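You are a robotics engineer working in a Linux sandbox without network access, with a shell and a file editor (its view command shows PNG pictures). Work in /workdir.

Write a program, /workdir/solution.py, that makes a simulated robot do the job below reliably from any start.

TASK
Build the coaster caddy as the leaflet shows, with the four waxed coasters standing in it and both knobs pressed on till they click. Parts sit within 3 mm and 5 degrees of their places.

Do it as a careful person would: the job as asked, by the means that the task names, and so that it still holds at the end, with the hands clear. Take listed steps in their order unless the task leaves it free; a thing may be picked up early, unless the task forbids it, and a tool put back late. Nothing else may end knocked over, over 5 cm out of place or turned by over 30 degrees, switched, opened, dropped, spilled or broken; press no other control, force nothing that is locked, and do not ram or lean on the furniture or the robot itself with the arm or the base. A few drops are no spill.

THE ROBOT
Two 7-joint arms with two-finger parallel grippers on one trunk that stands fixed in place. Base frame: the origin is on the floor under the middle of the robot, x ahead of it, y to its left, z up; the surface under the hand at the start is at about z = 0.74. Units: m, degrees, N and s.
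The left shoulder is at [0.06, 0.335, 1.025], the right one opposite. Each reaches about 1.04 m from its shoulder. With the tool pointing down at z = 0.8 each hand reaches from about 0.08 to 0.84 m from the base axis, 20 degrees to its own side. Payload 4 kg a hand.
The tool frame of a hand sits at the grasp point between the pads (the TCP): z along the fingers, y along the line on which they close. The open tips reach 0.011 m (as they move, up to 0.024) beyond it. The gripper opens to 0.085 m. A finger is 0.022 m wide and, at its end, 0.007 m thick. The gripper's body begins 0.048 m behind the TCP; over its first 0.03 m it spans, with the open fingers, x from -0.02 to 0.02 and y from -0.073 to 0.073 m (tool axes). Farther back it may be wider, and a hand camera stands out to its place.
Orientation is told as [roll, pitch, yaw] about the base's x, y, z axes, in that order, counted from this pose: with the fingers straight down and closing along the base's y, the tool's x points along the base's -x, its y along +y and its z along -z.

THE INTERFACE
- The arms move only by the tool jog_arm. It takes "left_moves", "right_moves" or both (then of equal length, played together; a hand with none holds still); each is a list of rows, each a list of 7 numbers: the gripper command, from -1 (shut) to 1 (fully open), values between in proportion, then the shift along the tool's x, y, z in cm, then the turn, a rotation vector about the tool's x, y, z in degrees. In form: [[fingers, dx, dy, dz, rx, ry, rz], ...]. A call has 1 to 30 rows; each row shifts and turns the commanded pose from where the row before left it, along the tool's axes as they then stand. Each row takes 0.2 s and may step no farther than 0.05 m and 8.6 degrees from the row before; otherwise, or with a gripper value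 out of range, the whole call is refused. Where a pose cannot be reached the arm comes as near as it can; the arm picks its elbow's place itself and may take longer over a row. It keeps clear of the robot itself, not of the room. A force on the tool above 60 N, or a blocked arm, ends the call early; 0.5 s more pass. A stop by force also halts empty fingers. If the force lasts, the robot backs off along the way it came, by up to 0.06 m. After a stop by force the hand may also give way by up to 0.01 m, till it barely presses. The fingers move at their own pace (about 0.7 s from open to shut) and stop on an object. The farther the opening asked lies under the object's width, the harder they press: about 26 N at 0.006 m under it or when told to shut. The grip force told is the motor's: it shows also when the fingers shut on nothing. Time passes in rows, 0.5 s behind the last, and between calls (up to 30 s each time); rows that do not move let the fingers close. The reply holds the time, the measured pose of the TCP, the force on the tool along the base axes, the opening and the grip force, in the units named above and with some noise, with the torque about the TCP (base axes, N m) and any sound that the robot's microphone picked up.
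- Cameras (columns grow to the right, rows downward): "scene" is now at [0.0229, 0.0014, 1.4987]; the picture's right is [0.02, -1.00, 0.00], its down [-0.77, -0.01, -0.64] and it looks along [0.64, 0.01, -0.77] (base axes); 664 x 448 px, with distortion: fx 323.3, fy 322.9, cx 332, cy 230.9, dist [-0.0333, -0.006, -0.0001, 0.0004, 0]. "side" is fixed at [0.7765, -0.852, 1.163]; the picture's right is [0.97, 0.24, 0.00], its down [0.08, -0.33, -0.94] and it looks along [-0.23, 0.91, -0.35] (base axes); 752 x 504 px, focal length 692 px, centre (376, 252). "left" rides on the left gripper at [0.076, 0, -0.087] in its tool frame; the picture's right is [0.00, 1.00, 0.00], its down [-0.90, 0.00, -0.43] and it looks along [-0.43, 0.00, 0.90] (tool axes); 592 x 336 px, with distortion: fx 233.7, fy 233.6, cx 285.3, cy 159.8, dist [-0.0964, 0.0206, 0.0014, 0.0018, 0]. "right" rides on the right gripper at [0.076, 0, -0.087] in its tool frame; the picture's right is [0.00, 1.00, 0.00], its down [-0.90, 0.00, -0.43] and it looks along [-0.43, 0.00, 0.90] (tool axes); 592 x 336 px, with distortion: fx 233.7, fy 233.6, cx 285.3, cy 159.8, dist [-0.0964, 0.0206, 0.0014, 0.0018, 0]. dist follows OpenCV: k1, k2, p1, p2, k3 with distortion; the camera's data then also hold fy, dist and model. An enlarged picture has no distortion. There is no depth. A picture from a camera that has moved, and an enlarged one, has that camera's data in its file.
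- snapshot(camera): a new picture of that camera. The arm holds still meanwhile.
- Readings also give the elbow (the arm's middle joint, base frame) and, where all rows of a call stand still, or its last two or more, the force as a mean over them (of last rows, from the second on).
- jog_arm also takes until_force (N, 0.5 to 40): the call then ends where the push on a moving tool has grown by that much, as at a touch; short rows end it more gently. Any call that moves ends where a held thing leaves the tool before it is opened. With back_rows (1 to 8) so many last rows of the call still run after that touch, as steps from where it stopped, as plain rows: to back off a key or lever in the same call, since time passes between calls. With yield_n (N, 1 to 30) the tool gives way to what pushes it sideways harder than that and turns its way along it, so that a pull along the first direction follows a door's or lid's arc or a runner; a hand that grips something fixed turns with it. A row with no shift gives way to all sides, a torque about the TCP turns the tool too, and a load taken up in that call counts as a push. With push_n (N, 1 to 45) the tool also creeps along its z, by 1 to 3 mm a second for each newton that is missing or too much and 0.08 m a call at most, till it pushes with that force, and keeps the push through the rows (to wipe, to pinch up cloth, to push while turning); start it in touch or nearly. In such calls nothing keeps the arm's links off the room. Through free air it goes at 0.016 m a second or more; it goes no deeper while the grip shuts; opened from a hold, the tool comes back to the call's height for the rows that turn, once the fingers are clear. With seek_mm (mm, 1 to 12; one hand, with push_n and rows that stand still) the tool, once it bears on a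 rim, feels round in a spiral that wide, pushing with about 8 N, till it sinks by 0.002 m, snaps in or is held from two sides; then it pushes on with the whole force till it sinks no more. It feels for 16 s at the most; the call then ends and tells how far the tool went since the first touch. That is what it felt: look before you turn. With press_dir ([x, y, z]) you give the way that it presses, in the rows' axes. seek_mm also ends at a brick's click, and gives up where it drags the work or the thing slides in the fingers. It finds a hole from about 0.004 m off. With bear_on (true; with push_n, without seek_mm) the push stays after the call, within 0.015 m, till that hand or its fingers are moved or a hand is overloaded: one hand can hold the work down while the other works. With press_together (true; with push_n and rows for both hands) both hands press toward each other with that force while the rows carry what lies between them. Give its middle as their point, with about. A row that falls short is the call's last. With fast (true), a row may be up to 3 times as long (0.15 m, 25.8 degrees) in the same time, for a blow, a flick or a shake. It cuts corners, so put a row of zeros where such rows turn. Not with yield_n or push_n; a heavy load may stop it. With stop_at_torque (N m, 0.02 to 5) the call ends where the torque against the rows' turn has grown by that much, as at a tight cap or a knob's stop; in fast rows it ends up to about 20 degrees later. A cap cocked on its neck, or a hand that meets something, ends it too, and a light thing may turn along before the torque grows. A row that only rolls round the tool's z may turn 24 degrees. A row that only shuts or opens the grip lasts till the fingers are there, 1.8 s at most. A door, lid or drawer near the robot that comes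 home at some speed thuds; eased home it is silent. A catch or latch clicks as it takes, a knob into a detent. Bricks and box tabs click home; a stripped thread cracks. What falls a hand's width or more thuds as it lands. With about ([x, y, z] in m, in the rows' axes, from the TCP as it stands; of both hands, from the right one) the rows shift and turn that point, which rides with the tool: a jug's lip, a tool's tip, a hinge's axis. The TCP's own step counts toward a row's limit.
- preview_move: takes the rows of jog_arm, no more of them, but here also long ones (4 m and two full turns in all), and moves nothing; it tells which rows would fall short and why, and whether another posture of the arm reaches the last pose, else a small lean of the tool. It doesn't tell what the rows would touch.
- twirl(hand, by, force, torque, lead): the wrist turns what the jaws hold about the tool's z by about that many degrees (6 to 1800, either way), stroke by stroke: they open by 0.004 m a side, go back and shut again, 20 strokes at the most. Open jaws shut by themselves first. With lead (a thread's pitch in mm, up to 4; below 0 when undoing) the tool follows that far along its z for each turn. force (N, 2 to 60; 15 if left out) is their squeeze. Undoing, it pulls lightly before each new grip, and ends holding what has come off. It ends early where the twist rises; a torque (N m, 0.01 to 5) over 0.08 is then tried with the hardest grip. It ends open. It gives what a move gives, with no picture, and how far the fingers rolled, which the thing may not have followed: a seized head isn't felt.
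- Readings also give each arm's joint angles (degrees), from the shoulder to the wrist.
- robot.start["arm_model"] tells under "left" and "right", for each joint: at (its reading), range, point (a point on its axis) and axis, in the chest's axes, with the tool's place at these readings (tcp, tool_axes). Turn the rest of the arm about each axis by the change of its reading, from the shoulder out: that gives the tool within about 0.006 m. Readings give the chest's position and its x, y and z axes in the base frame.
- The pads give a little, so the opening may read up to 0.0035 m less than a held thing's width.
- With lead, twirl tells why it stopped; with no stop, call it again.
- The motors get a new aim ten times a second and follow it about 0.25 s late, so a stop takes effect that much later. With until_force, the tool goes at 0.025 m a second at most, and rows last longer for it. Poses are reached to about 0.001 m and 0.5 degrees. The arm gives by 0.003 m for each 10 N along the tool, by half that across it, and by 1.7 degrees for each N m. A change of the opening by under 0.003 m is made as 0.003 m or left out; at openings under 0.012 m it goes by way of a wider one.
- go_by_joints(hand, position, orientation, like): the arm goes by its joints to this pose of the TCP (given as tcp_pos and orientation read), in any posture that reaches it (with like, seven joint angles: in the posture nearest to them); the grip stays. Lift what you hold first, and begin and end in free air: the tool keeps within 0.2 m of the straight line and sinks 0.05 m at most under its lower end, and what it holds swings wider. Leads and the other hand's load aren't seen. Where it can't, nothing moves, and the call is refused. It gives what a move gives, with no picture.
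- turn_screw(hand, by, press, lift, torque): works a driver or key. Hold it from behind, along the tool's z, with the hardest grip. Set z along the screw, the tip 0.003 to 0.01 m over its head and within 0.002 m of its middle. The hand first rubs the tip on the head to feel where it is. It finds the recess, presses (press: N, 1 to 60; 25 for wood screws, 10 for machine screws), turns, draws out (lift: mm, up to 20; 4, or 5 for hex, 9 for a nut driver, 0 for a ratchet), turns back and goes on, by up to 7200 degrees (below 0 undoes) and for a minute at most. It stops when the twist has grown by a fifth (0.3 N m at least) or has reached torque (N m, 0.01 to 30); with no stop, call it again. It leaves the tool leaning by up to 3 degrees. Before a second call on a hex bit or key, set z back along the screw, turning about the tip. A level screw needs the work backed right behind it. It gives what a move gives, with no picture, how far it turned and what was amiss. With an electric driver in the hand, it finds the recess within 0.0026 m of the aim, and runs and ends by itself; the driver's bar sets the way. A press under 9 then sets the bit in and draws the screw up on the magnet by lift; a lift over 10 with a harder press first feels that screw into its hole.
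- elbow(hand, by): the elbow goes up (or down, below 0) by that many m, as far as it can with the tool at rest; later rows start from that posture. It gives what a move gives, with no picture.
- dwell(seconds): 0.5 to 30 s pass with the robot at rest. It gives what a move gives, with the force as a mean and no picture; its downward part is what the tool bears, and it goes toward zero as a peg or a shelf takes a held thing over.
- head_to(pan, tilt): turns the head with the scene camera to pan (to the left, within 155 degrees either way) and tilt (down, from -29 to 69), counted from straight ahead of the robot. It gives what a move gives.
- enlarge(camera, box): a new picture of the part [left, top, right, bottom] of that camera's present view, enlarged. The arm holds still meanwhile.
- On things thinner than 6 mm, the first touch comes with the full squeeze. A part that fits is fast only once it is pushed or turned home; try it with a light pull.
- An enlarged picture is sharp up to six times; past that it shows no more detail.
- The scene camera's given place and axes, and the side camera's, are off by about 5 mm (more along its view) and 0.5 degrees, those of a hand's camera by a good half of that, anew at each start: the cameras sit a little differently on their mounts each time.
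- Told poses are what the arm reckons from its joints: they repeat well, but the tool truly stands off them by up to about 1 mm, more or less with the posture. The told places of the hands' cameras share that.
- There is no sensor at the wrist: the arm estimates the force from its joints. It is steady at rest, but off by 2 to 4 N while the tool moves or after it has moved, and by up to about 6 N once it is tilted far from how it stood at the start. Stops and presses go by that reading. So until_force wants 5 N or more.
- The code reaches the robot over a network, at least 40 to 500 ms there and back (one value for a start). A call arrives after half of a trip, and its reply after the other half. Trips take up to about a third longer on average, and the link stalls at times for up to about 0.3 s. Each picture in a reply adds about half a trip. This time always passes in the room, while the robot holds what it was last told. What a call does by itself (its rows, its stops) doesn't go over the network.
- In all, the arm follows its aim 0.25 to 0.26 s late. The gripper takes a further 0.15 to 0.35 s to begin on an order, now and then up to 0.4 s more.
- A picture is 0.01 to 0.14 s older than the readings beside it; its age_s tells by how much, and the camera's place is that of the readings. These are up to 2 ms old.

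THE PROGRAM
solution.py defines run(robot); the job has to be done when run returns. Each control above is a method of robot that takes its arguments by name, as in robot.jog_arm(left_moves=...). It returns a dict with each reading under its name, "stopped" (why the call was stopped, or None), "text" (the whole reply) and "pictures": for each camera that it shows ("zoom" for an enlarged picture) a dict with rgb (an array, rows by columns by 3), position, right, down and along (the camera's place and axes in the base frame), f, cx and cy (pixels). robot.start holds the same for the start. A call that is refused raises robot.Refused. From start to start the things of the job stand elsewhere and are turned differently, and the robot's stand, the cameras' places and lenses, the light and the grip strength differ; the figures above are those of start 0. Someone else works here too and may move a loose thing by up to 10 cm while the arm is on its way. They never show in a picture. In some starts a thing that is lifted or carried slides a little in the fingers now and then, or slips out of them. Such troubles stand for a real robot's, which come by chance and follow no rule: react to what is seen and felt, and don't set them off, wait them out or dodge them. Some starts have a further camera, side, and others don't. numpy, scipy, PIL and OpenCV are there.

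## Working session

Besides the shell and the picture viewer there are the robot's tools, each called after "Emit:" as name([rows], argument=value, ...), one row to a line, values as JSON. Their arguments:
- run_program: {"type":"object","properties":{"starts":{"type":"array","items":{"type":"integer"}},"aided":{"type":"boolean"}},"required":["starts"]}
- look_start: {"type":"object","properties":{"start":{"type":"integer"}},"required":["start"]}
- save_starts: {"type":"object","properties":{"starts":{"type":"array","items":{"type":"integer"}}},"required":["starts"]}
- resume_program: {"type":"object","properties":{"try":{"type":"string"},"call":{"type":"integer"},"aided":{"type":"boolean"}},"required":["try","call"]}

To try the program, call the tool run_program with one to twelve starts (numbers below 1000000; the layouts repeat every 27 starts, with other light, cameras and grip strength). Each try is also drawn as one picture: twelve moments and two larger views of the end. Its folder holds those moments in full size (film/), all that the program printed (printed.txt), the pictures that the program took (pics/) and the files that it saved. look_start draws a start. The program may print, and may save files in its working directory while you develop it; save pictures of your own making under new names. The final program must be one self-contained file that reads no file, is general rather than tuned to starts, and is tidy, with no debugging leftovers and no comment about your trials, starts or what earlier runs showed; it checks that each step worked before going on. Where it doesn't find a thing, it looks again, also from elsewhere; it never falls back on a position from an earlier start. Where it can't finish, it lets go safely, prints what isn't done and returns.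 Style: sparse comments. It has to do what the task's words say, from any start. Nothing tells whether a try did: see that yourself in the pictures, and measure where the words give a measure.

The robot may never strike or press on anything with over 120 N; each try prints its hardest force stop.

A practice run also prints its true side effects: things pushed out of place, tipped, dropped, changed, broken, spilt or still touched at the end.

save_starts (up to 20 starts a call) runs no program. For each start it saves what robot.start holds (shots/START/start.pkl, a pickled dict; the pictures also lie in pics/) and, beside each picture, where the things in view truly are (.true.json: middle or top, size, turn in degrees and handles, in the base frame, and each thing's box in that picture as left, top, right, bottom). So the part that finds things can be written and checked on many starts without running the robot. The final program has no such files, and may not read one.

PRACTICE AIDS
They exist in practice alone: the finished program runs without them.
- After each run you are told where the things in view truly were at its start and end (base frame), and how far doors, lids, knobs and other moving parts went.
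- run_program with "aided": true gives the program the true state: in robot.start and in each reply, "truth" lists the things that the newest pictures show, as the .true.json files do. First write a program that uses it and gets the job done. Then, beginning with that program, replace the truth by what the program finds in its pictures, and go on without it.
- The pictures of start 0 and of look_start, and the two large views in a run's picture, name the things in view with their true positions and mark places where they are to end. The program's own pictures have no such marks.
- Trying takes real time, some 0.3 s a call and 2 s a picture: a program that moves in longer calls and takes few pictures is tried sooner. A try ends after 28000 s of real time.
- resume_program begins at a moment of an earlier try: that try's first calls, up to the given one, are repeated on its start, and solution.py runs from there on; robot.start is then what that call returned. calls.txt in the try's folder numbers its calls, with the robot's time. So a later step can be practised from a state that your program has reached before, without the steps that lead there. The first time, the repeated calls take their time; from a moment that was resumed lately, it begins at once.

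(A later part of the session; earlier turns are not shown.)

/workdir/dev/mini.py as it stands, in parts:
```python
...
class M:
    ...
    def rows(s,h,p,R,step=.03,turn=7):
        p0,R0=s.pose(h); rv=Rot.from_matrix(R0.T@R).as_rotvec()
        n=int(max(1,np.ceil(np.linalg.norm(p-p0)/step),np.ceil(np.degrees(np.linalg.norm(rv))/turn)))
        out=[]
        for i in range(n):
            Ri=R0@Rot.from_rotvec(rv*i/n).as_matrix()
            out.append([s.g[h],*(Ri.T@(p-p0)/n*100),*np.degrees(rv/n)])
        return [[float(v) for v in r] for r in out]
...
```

View /workdir/runs/012_start3/film.png

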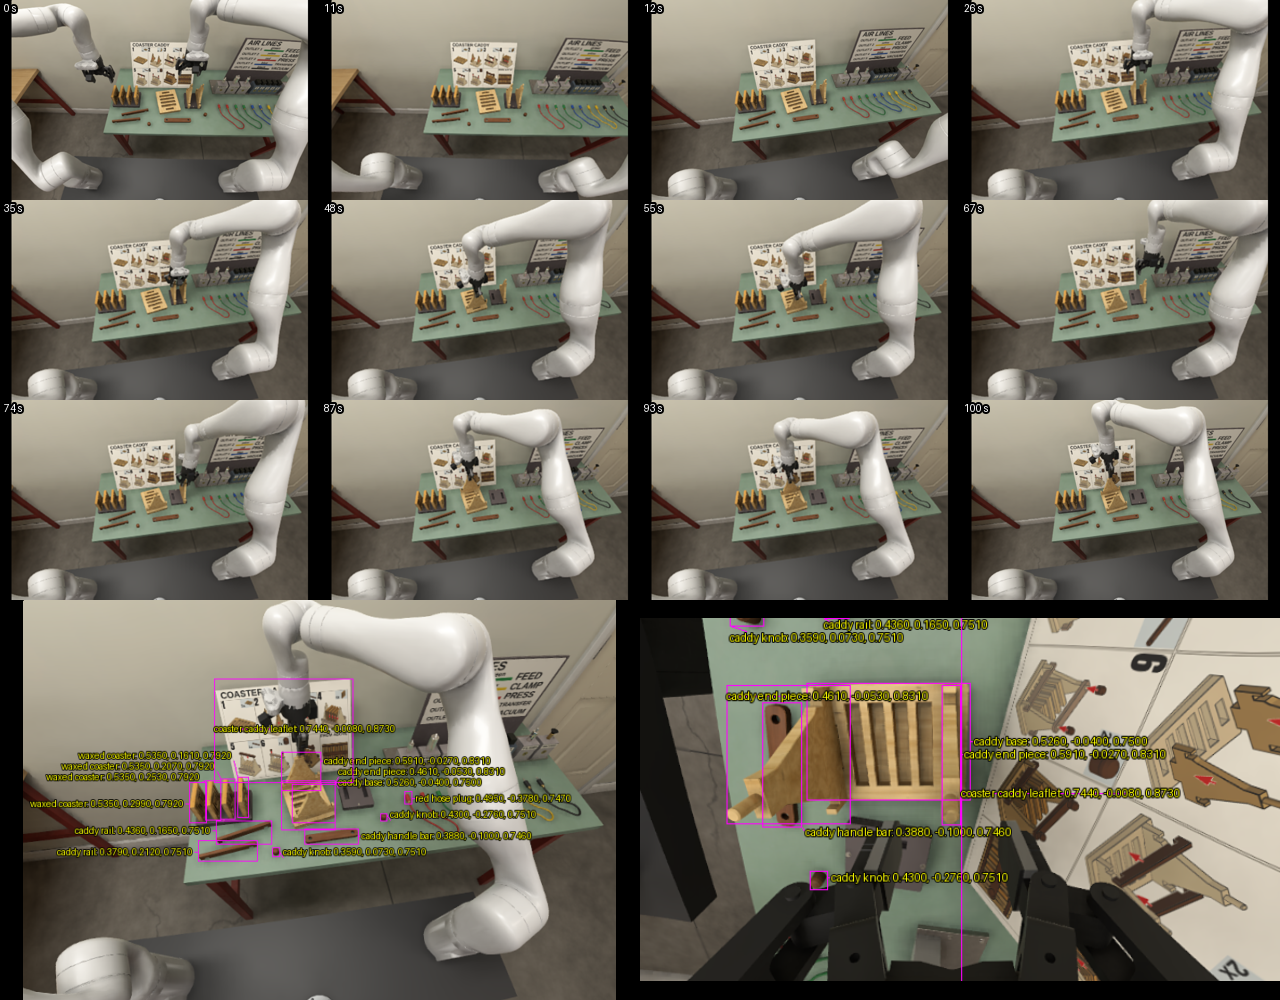

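```bash
cd /workdir; cat dev/mini.py | head -60; head -c 1500 runs/012_start3/calls.txt; cat > solution.py <<'E'
import numpy as np
def run(robot):
    f=open('log.txt','w')
    def j(rows,**k):
        r=robot.jog_arm(right_moves=rows,**k)
        print(rows[0][1:],len(rows),r['right_tcp_pos'],r['right_orientation'],r['right_force'],r['stopped'],file=f); return r
    r=j([[1,0,0,0,0,0,0]]); print(r['text'],file=f)
    j([[1,0,0,1,0,0,0]]*3)
    for i in range(10): j([[1,0.03,0,0,0,0,0]])
    for i in range(10): j([[1,-0.03,0,0,0,0,0]])
    for i in range(6): j([[1,0,0.05,0,0,0,0]])
    for i in range(6): j([[1,0,-0.05,0,0,0,0]])
    for i in range(4):
        j([[1,0,0,1,0,0,0]]*2); j([[1,0,0,-1,0,0,0]]*2)
    for i in range(4):
        j([[1,1,0,0,0,0,0]]*2); j([[1,0,0,0,0,0,0]]*3); j([[1,-1,0,0,0,0,0]]*2)
    for i in range(5): j([[1,0,0,0,0,0.1,0]])
    for i in range(5): j([[1,0,0,0,0,-0.1,0]])
E
```

```text
import numpy as np, pickle
from scipy.spatial.transform import Rotation as Rot
DOWN=np.diag([-1.,1.,-1.])
def Rz(a): return Rot.from_euler('z',a,degrees=True).as_matrix()
def Ry(a): return Rot.from_euler('y',a,degrees=True).as_matrix()
def Rx(a): return Rot.from_euler('x',a,degrees=True).as_matrix()
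def tool(yaw,lean=0): return Rz(yaw)@Ry(-lean)@DOWN
class M:
    def __init__(s,robot):
        s.r=robot; s.last=robot.start; s.g={'left':1,'right':1}; s.log=[]
    def pose(s,h):
        return np.array(s.last[h+'_tcp_pos']), Rot.from_euler('xyz',s.last[h+'_orientation'],degrees=True).as_matrix()@DOWN
    def rows(s,h,p,R,step=.03,turn=7):
        p0,R0=s.pose(h); rv=Rot.from_matrix(R0.T@R).as_rotvec()
        n=int(max(1,np.ceil(np.linalg.norm(p-p0)/step),np.ceil(np.degrees(np.linalg.norm(rv))/turn)))
        out=[]
        for i in range(n):
            Ri=R0@Rot.from_rotvec(rv*i/n).as_matrix()
            out.append([s.g[h],*(Ri.T@(p-p0)/n*100),*np.degrees(rv/n)])
        return [[float(v) for v in r] for r in out]
    def go(s,h,p,R,step=.03,**k):
        rows=s.rows(h,np.array(p,float),R,step)
        for i in range(0,len(rows),30):
            s.last=s.r.jog_arm(**{h+'_moves':rows[i:i+30]},**k)
        q,Q=s.pose(h)
        print('go',h,np.round(p,4),'err',np.round((q-p)*1000,1),round(np.degrees(Rot.from_matrix(Q.T@R).magnitude()),2),s.last['stopped'],s.last[h+'_joint angles'],s.last[h+'_force'],list(s.last.get('pictures',{})))
    def grip(s,h,w):
        s.g[h]=float(np.clip(w/0.085*2-1,-1,1))
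        s.last=s.r.jog_arm(**{h+'_moves':[[s.g[h],0,0,0,0,0,0]]*2})
        print('grip',w,s.last[h+'_gripper_width'],s.last[h+'_grip_force'])
    def snap(s,c,box=None,tag=''):
        r=s.r.snapshot(camera=c) if box is None else s.r.enlarge(camera=c,box=box)
        p=r['pictures'][c if box is None else 'zoom']
        s.log.append((tag,c,p,{k:v for k,v in s.last.items() if k!='pictures'}))
        return r
    def save(s): pickle.dump(s.log,open('log.pkl','wb'))
    def view(s,h,tgt,yaw,lean,d,tag,up=0.15):
        R=tool(yaw,lean)
        along=R@np.array([-.43,0,.903]); down=R@np.array([-.903,0,-.43])
        ray=along-up*down; ray/=np.linalg.norm(ray)
        cam=np.array(tgt)-d*ray
        p=cam-R@np.array([.076,0,-.087])
        s.go(h,p,R); s.last=s.r.dwell(seconds=.5)
    def zoom(s,c,tgt,rad,tag=''):
        if c in('left','right'):
            p,R=s.pose(c); P=s.r.start['pictures'][c]
            pos=p+R@np.array([.076,0,-.087]); A=np.array([R@[0,1,0],R@[-.903,0,-.43],R@[-.43,0,.903]])
        else:
            P=s.r.start['pictures'][c]; pos=P['position']; A=np.array([P['right'],P['down'],P['along']])
        v=A@(np.array(tgt)-pos); u=np.array([P['cx'],P['cy']])+P['f']*v[:2]/v[2]; r=P['f']*rad/v[2]
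        H,W=P['rgb'].shape[:2]
        box=[int(max(0,u[0]-r*W/H)),int(max(0,u[1]-r)),int(min(W,u[0]+r*W/H)),int(min(H,u[1]+r))]
        try: return s.snap(c,box,tag)
        except s.r.Refused as e: print('refused',e,box)
1 5.4 s jog_arm
2 11.0 s jog_arm
3 12.2 s head_to
4 12.3 s snapshot
5 12.4 s enlarge
6 19.9 s preview_move
7 20.8 s jog_arm
8 26.4 s jog_arm
9 27.4 s dwell
10 27.5 s snapshot
11 30.4 s jog_arm
12 34.6 s jog_arm
13 35.4 s jog_arm
14 36.2 s jog_arm
15 37.0 s jog_arm
16 38.3 s jog_arm
17 43.1 s jog_arm
18 44.2 s dwell
19 44.3 s snapshot
20 45.4 s jog_arm
21 47.0 s jog_arm
22 48.1 s dwell
23 48.2 s snapshot
24 49.5 s jog_arm
25 50.3 s jog_arm
26 51.1 s jog_arm
27 51.8 s jog_arm
28 54.8 s jog_arm
29 56.8 s jog_arm
30 59.2 s jog_arm
31 60.6 s jog_arm
32 61.6 s dwell
33 61.7 s snapshot
34 62.3 s preview_move
35 63.1 s jog_arm
36 66.7 s jog_arm
37 67.7 s dwell
38 67.8 s snapshot
39 69.7 s jog_arm
40 73.9 s jog_arm
41 74.7 s jog_arm
42 76.2 s jog_arm
43 81.7 s jog_arm
44 82.7 s dwell
45 82.8 s snapshot
46 83.9 s jog_arm
47 85.5 s jog_arm
48 86.6 s dwell
49 86.7 s snapshot
50 88.0 s jog_arm
51 88.8 s jog_arm
52 89.6 s jog_arm
53 90.3 s jog_arm
54 93.3 s jog_arm
55 94.7 s jog_arm
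56 97.1 s jog_arm
57 98.5 s jog_arm
58 99.5 s dwell
59 99.6 s snapshot
```

Emit:
run_program(starts=[3], aided=true)

```text
start 3: the program ran to its end; ended at 56 s after 64 calls; force stops 0; side effects: none; picture: runs/013_start3/film.png
truly, at the start (base frame, m): caddy base middle [0.526, -0.04, 0.75], turned -169.0 degrees; waxed coaster middle [0.535, 0.299, 0.792], turned 0.0 degrees; waxed coaster middle [0.535, 0.253, 0.792], turned 0.0 degrees; waxed coaster middle [0.535, 0.207, 0.792], turned 0.0 degrees; waxed coaster middle [0.535, 0.161, 0.792], turned 0.0 degrees; caddy end piece middle [0.535, -0.173, 0.83], turned -90.0 degrees; caddy rail middle [0.379, 0.212, 0.751], turned -82.0 degrees; caddy end piece middle [0.535, -0.237, 0.83], turned -90.0 degrees; caddy rail middle [0.436, 0.165, 0.751], turned -76.0 degrees; caddy handle bar middle [0.388, -0.1, 0.746], turned 91.0 degrees; caddy knob middle [0.43, -0.276, 0.751], turned 85.0 degrees; caddy knob middle [0.359, 0.073, 0.751], turned 94.0 degrees; coaster caddy leaflet middle [0.744, -0.008, 0.873], turned -90.0 degrees; red hose plug middle [0.495, -0.378, 0.747], turned -90.0 degrees; red hose plug middle [0.495, -0.432, 0.747], turned -90.0 degrees; red trainer hose middle [0.403, -0.443, 0.744]
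truly, at the end (base frame, m): caddy base middle [0.526, -0.04, 0.75], turned -169.0 degrees; waxed coaster middle [0.535, 0.299, 0.792], turned 0.0 degrees; waxed coaster middle [0.535, 0.253, 0.792], turned 0.0 degrees; waxed coaster middle [0.535, 0.207, 0.792], turned 0.0 degrees; waxed coaster middle [0.535, 0.161, 0.792], turned 0.0 degrees; caddy end piece middle [0.535, -0.173, 0.83], turned -90.0 degrees; caddy rail middle [0.379, 0.212, 0.751], turned -82.0 degrees; caddy end piece middle [0.535, -0.237, 0.83], turned -90.0 degrees; caddy rail middle [0.436, 0.165, 0.751], turned -76.0 degrees; caddy handle bar middle [0.388, -0.1, 0.746], turned 91.0 degrees; caddy knob middle [0.43, -0.276, 0.751], turned 85.0 degrees; caddy knob middle [0.359, 0.073, 0.751], turned 94.0 degrees; coaster caddy leaflet middle [0.744, -0.008, 0.873], turned -90.0 degrees; red hose plug middle [0.495, -0.378, 0.747], turned -90.0 degrees; red hose plug middle [0.495, -0.432, 0.747], turned -90.0 degrees; red trainer hose middle [0.403, -0.443, 0.744]
```

```bash
cd /workdir; cut -c1-200 runs/013_start3/log.txt
```

```text
[0, 0, 0, 0, 0, 0] 1 [0.5252, -0.1378, 1.0024] [0.1, 0.0, 0.1] [0.0, 0.0, -0.1] None
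clock: 1.3
left_tcp_pos: [0.4892, 0.3065, 0.9806]
left_orientation: [0.0, -0.1, 0.1]
left_force: [-0.1, 0.0, 0.0]
left_mean force: [0.0, -0.02, 0.0]
left_moment: [0.0, 0.0, 0.0]
left_gripper_width: 0.0853
left_grip_force: 0.1
left_joint angles: [-38.1, 35.5, -67.4, 93.1, 33.9, 74.5, 145.0]
left_elbow: [0.2431, 0.485, 1.3709]
right_tcp_pos: [0.5252, -0.1378, 1.0024]
right_orientation: [0.1, 0.0, 0.1]
right_force: [0.0, 0.0, -0.1]
right_mean force: [0.0, -0.01, 0.01]
right_moment: [-0.01, 0.0, 0.0]
right_gripper_width: 0.0853
right_grip_force: 0.1
right_joint angles: [-0.4, 33.9, -40.1, 75.9, 21.4, 77.7, 140.8]
right_elbow: [0.2909, -0.339, 1.3759]
right joints allow a turn about the tool's z of: [360.0, -60.0]
chest position: [-0.0001, -0.0001, 1.0247]
chest axes: [[1.0, 0.0, 0.0], [0.0, 1.0, 0.0], [0.0, 0.0, 1.0]]
head pan, tilt: [1.2, 55.7]
[0, 0, 1, 0, 0, 0] 3 [0.5251, -0.1382, 0.9726] [0.1, 0.0, 0.1] [1.8, 0.1, 2.1] None
[0.03, 0, 0, 0, 0, 0] 1 [0.525, -0.1381, 0.9728] [0.1, 0.0, 0.1] [1.7, 0.2, 1.9] None
[0.03, 0, 0, 0, 0, 0] 1 [0.525, -0.1381, 0.9727] [0.1, 0.0, 0.1] [1.7, 0.1, 1.8] None
[0.03, 0, 0, 0, 0, 0] 1 [0.5241, -0.1383, 0.9729] [0.1, 0.0, 0.1] [2.1, -0.8, 1.6] None
[0.03, 0, 0, 0, 0, 0] 1 [0.5241, -0.1382, 0.9729] [0.1, 0.0, 0.1] [2.2, -0.8, 1.5] None
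[0.03, 0, 0, 0, 0, 0] 1 [0.5241, -0.1383, 0.9728] [0.1, 0.0, 0.1] [2.2, -0.7, 1.5] None
[0.03, 0, 0, 0, 0, 0] 1 [0.5229, -0.1385, 0.9726] [0.1, 0.0, 0.1] [2.2, 0.0, 1.0] None
[0.03, 0, 0, 0, 0, 0] 1 [0.5231, -0.1385, 0.9727] [0.1, 0.0, 0.1] [2.2, -0.1, 1.1] None
[0.03, 0, 0, 0, 0, 0] 1 [0.523, -0.1385, 0.9726] [0.1, 0.0, 0.1] [2.2, -0.1, 1.0] None
[0.03, 0, 0, 0, 0, 0] 1 [0.523, -0.1385, 0.9727] [0.1, 0.0, 0.1] [2.3, -0.2, 1.0] None
[0.03, 0, 0, 0, 0, 0] 1 [0.522, -0.1385, 0.9729] [0.1, 0.0, 0.1] [2.8, -0.1, 0.5] None
[-0.03, 0, 0, 0, 0, 0] 1 [0.5221, -0.1384, 0.9729] [0.1, 0.0, 0.1] [2.8, -0.1, 0.6] None
[-0.03, 0, 0, 0, 0, 0] 1 [0.5232, -0.1384, 0.9726] [0.2, 0.0, 0.1] [2.6, 0.0, 0.7] None
[-0.03, 0, 0, 0, 0, 0] 1 [0.523, -0.1385, 0.9725] [0.1, 0.0, 0.1] [2.6, 0.0, 0.5] None
[-0.03, 0, 0, 0, 0, 0] 1 [0.523, -0.1384, 0.9726] [0.1, 0.0, 0.1] [2.5, 0.0, 0.7] None
[-0.03, 0, 0, 0, 0, 0] 1 [0.5231, -0.1385, 0.9726] [0.1, 0.0, 0.1] [2.6, 0.1, 0.6] None
[-0.03, 0, 0, 0, 0, 0] 1 [0.5243, -0.1382, 0.9727] [0.2, 0.0, 0.1] [2.1, -0.1, 0.1] None
[-0.03, 0, 0, 0, 0, 0] 1 [0.5241, -0.1382, 0.9726] [0.1, 0.0, 0.1] [2.0, -0.1, 0.1] None
[-0.03, 0, 0, 0, 0, 0] 1 [0.5242, -0.1383, 0.9727] [0.1, 0.0, 0.1] [1.9, -0.1, 0.0] None
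[-0.03, 0, 0, 0, 0, 0] 1 [0.5252, -0.1383, 0.9726] [0.2, 0.0, 0.1] [2.1, 0.5, -0.1] None
[-0.03, 0, 0, 0, 0, 0] 1 [0.5251, -0.1383, 0.9726] [0.1, 0.0, 0.1] [2.0, 0.4, -0.2] None
[0, 0.05, 0, 0, 0, 0] 1 [0.525, -0.1372, 0.9729] [0.1, 0.0, 0.1] [1.9, 0.4, -0.3] None
[0, 0.05, 0, 0, 0, 0] 1 [0.525, -0.1373, 0.9728] [0.1, 0.0, 0.1] [1.9, 0.4, -0.3] None
[0, 0.05, 0, 0, 0, 0] 1 [0.5248, -0.1363, 0.9727] [0.1, 0.0, 0.1] [1.9, 0.0, 0.1] None
[0, 0.05, 0, 0, 0, 0] 1 [0.5248, -0.1365, 0.9725] [0.1, 0.0, 0.1] [2.0, 0.2, 0.1] None
[0, 0.05, 0, 0, 0, 0] 1 [0.5251, -0.135, 0.9729] [0.1, 0.0, 0.1] [2.2, -0.5, -0.2] None
[0, 0.05, 0, 0, 0, 0] 1 [0.5251, -0.1352, 0.9727] [0.1, 0.0, 0.1] [2.2, -0.5, -0.2] None
[0, -0.05, 0, 0, 0, 0] 1 [0.5251, -0.1351, 0.9728] [0.1, 0.0, 0.1] [2.2, -0.4, -0.2] None
[0, -0.05, 0, 0, 0, 0] 1 [0.5251, -0.1352, 0.9728] [0.1, 0.0, 0.1] [2.2, -0.5, -0.2] None
[0, -0.05, 0, 0, 0, 0] 1 [0.525, -0.1364, 0.9728] [0.2, 0.0, 0.1] [2.2, -0.5, -0.2] None
[0, -0.05, 0, 0, 0, 0] 1 [0.525, -0.1363, 0.9729] [0.1, 0.0, 0.1] [2.1, -0.4, -0.1] None
[0, -0.05, 0, 0, 0, 0] 1 [0.5251, -0.1376, 0.9726] [0.2, 0.0, 0.1] [2.3, -0.8, 0.4] None
[0, -0.05, 0, 0, 0, 0] 1 [0.5251, -0.1376, 0.9726] [0.1, 0.0, 0.1] [2.3, -0.7, 0.5] None
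[0, 0, 1, 0, 0, 0] 2 [0.5251, -0.1376, 0.9524] [0.1, 0.1, 0.1] [1.2, -0.7, 2.1] None
[0, 0, -1, 0, 0, 0] 2 [0.5249, -0.1382, 0.9724] [0.2, 0.0, 0.1] [1.7, -1.8, -0.4] None
[0, 0, 1, 0, 0, 0] 2 [0.5249, -0.1377, 0.9524] [0.2, 0.1, 0.1] [2.8, -2.4, 1.9] None
[0, 0, -1, 0, 0, 0] 2 [0.5253, -0.1379, 0.973] [0.2, 0.0, 0.1] [1.8, -0.5, -1.0] None
[0, 0, 1, 0, 0, 0] 2 [0.5252, -0.1376, 0.9522] [0.1, 0.1, 0.1] [1.3, -0.8, 0.6] None
[0, 0, -1, 0, 0, 0] 2 [0.5249, -0.138, 0.9731] [0.2, 0.0, 0.1] [1.9, -0.6, 0.5] None
[0, 0, 1, 0, 0, 0] 2 [0.5247, -0.1375, 0.952] [0.1, 0.1, 0.1] [0.3, 0.6, 1.0] None
[0, 0, -1, 0, 0, 0] 2 [0.525, -0.1378, 0.9724] [0.2, 0.0, 0.1] [0.2, -0.6, 1.1] None
[1, 0, 0, 0, 0, 0] 2 [0.5046, -0.1381, 0.9722] [0.1, 0.0, 0.1] [1.5, -1.8, 1.2] None
[0, 0, 0, 0, 0, 0] 3 [0.505, -0.1382, 0.972] [0.1, 0.0, 0.1] [1.6, -1.6, 1.4] None
[-1, 0, 0, 0, 0, 0] 2 [0.5255, -0.1385, 0.9728] [0.2, 0.1, 0.1] [0.6, -0.1, 0.6] None
[1, 0, 0, 0, 0, 0] 2 [0.505, -0.138, 0.9722] [0.1, -0.1, 0.1] [1.8, -0.2, 1.2] None
[0, 0, 0, 0, 0, 0] 3 [0.5053, -0.1381, 0.9719] [0.1, 0.0, 0.1] [1.7, -0.1, 1.2] None
[-1, 0, 0, 0, 0, 0] 2 [0.5254, -0.1385, 0.972] [0.2, 0.1, 0.1] [1.1, -0.1, 1.0] None
[1, 0, 0, 0, 0, 0] 2 [0.5048, -0.1379, 0.9722] [0.2, -0.1, 0.1] [1.1, 0.1, 1.2] None
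[0, 0, 0, 0, 0, 0] 3 [0.5049, -0.1378, 0.9719] [0.1, 0.0, 0.1] [0.7, 0.1, 0.8] None
[-1, 0, 0, 0, 0, 0] 2 [0.5248, -0.1386, 0.9722] [0.2, 0.1, 0.1] [1.2, -1.6, 2.0] None
[1, 0, 0, 0, 0, 0] 2 [0.5043, -0.1381, 0.9718] [0.1, 0.0, 0.1] [2.4, -2.2, 2.0] None
[0, 0, 0, 0, 0, 0] 3 [0.5047, -0.1381, 0.9716] [0.1, 0.0, 0.1] [2.4, -2.0, 1.8] None
[-1, 0, 0, 0, 0, 0] 2 [0.5247, -0.138, 0.9721] [0.1, 0.1, 0.1] [1.6, -1.8, 0.9] None
[0, 0, 0, 0, 0.1, 0] 1 [0.525, -0.1382, 0.9723] [0.1, 0.0, 0.1] [1.3, -2.1, 0.6] None
[0, 0, 0, 0, 0.1, 0] 1 [0.525, -0.1382, 0.9724] [0.1, 0.0, 0.1] [1.3, -2.0, 0.7] None
[0, 0, 0, 0, 0.1, 0] 1 [0.525, -0.1382, 0.9723] [0.1, 0.0, 0.1] [1.3, -2.0, 0.7] None
[0, 0, 0, 0, 0.1, 0] 1 [0.525, -0.1382, 0.9722] [0.1, 0.6, 0.1] [1.1, -1.8, 1.2] None
[0, 0, 0, 0, 0.1, 0] 1 [0.5251, -0.1383, 0.9724] [0.1, 0.5, 0.1] [1.0, -1.9, 1.2] None
[0, 0, 0, 0, -0.1, 0] 1 [0.5251, -0.1382, 0.9724] [0.1, 0.5, 0.1] [1.0, -2.0, 1.3] None
[0, 0, 0, 0, -0.1, 0] 1 [0.5251, -0.1383, 0.9723] [0.1, 0.5, 0.1] [1.0, -2.0, 1.2] None
[0, 0, 0, 0, -0.1, 0] 1 [0.5251, -0.1383, 0.9723] [0.1, 0.5, 0.1] [1.1, -2.0, 1.2] None
[0, 0, 0, 0, -0.1, 0] 1 [0.525, -0.1383, 0.9725] [0.1, 0.0, 0.1] [1.5, -2.4, 1.5] None
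[0, 0, 0, 0, -0.1, 0] 1 [0.525, -0.1383, 0.9723] [0.1, 0.0, 0.1] [1.3, -2.3, 1.4] None
```

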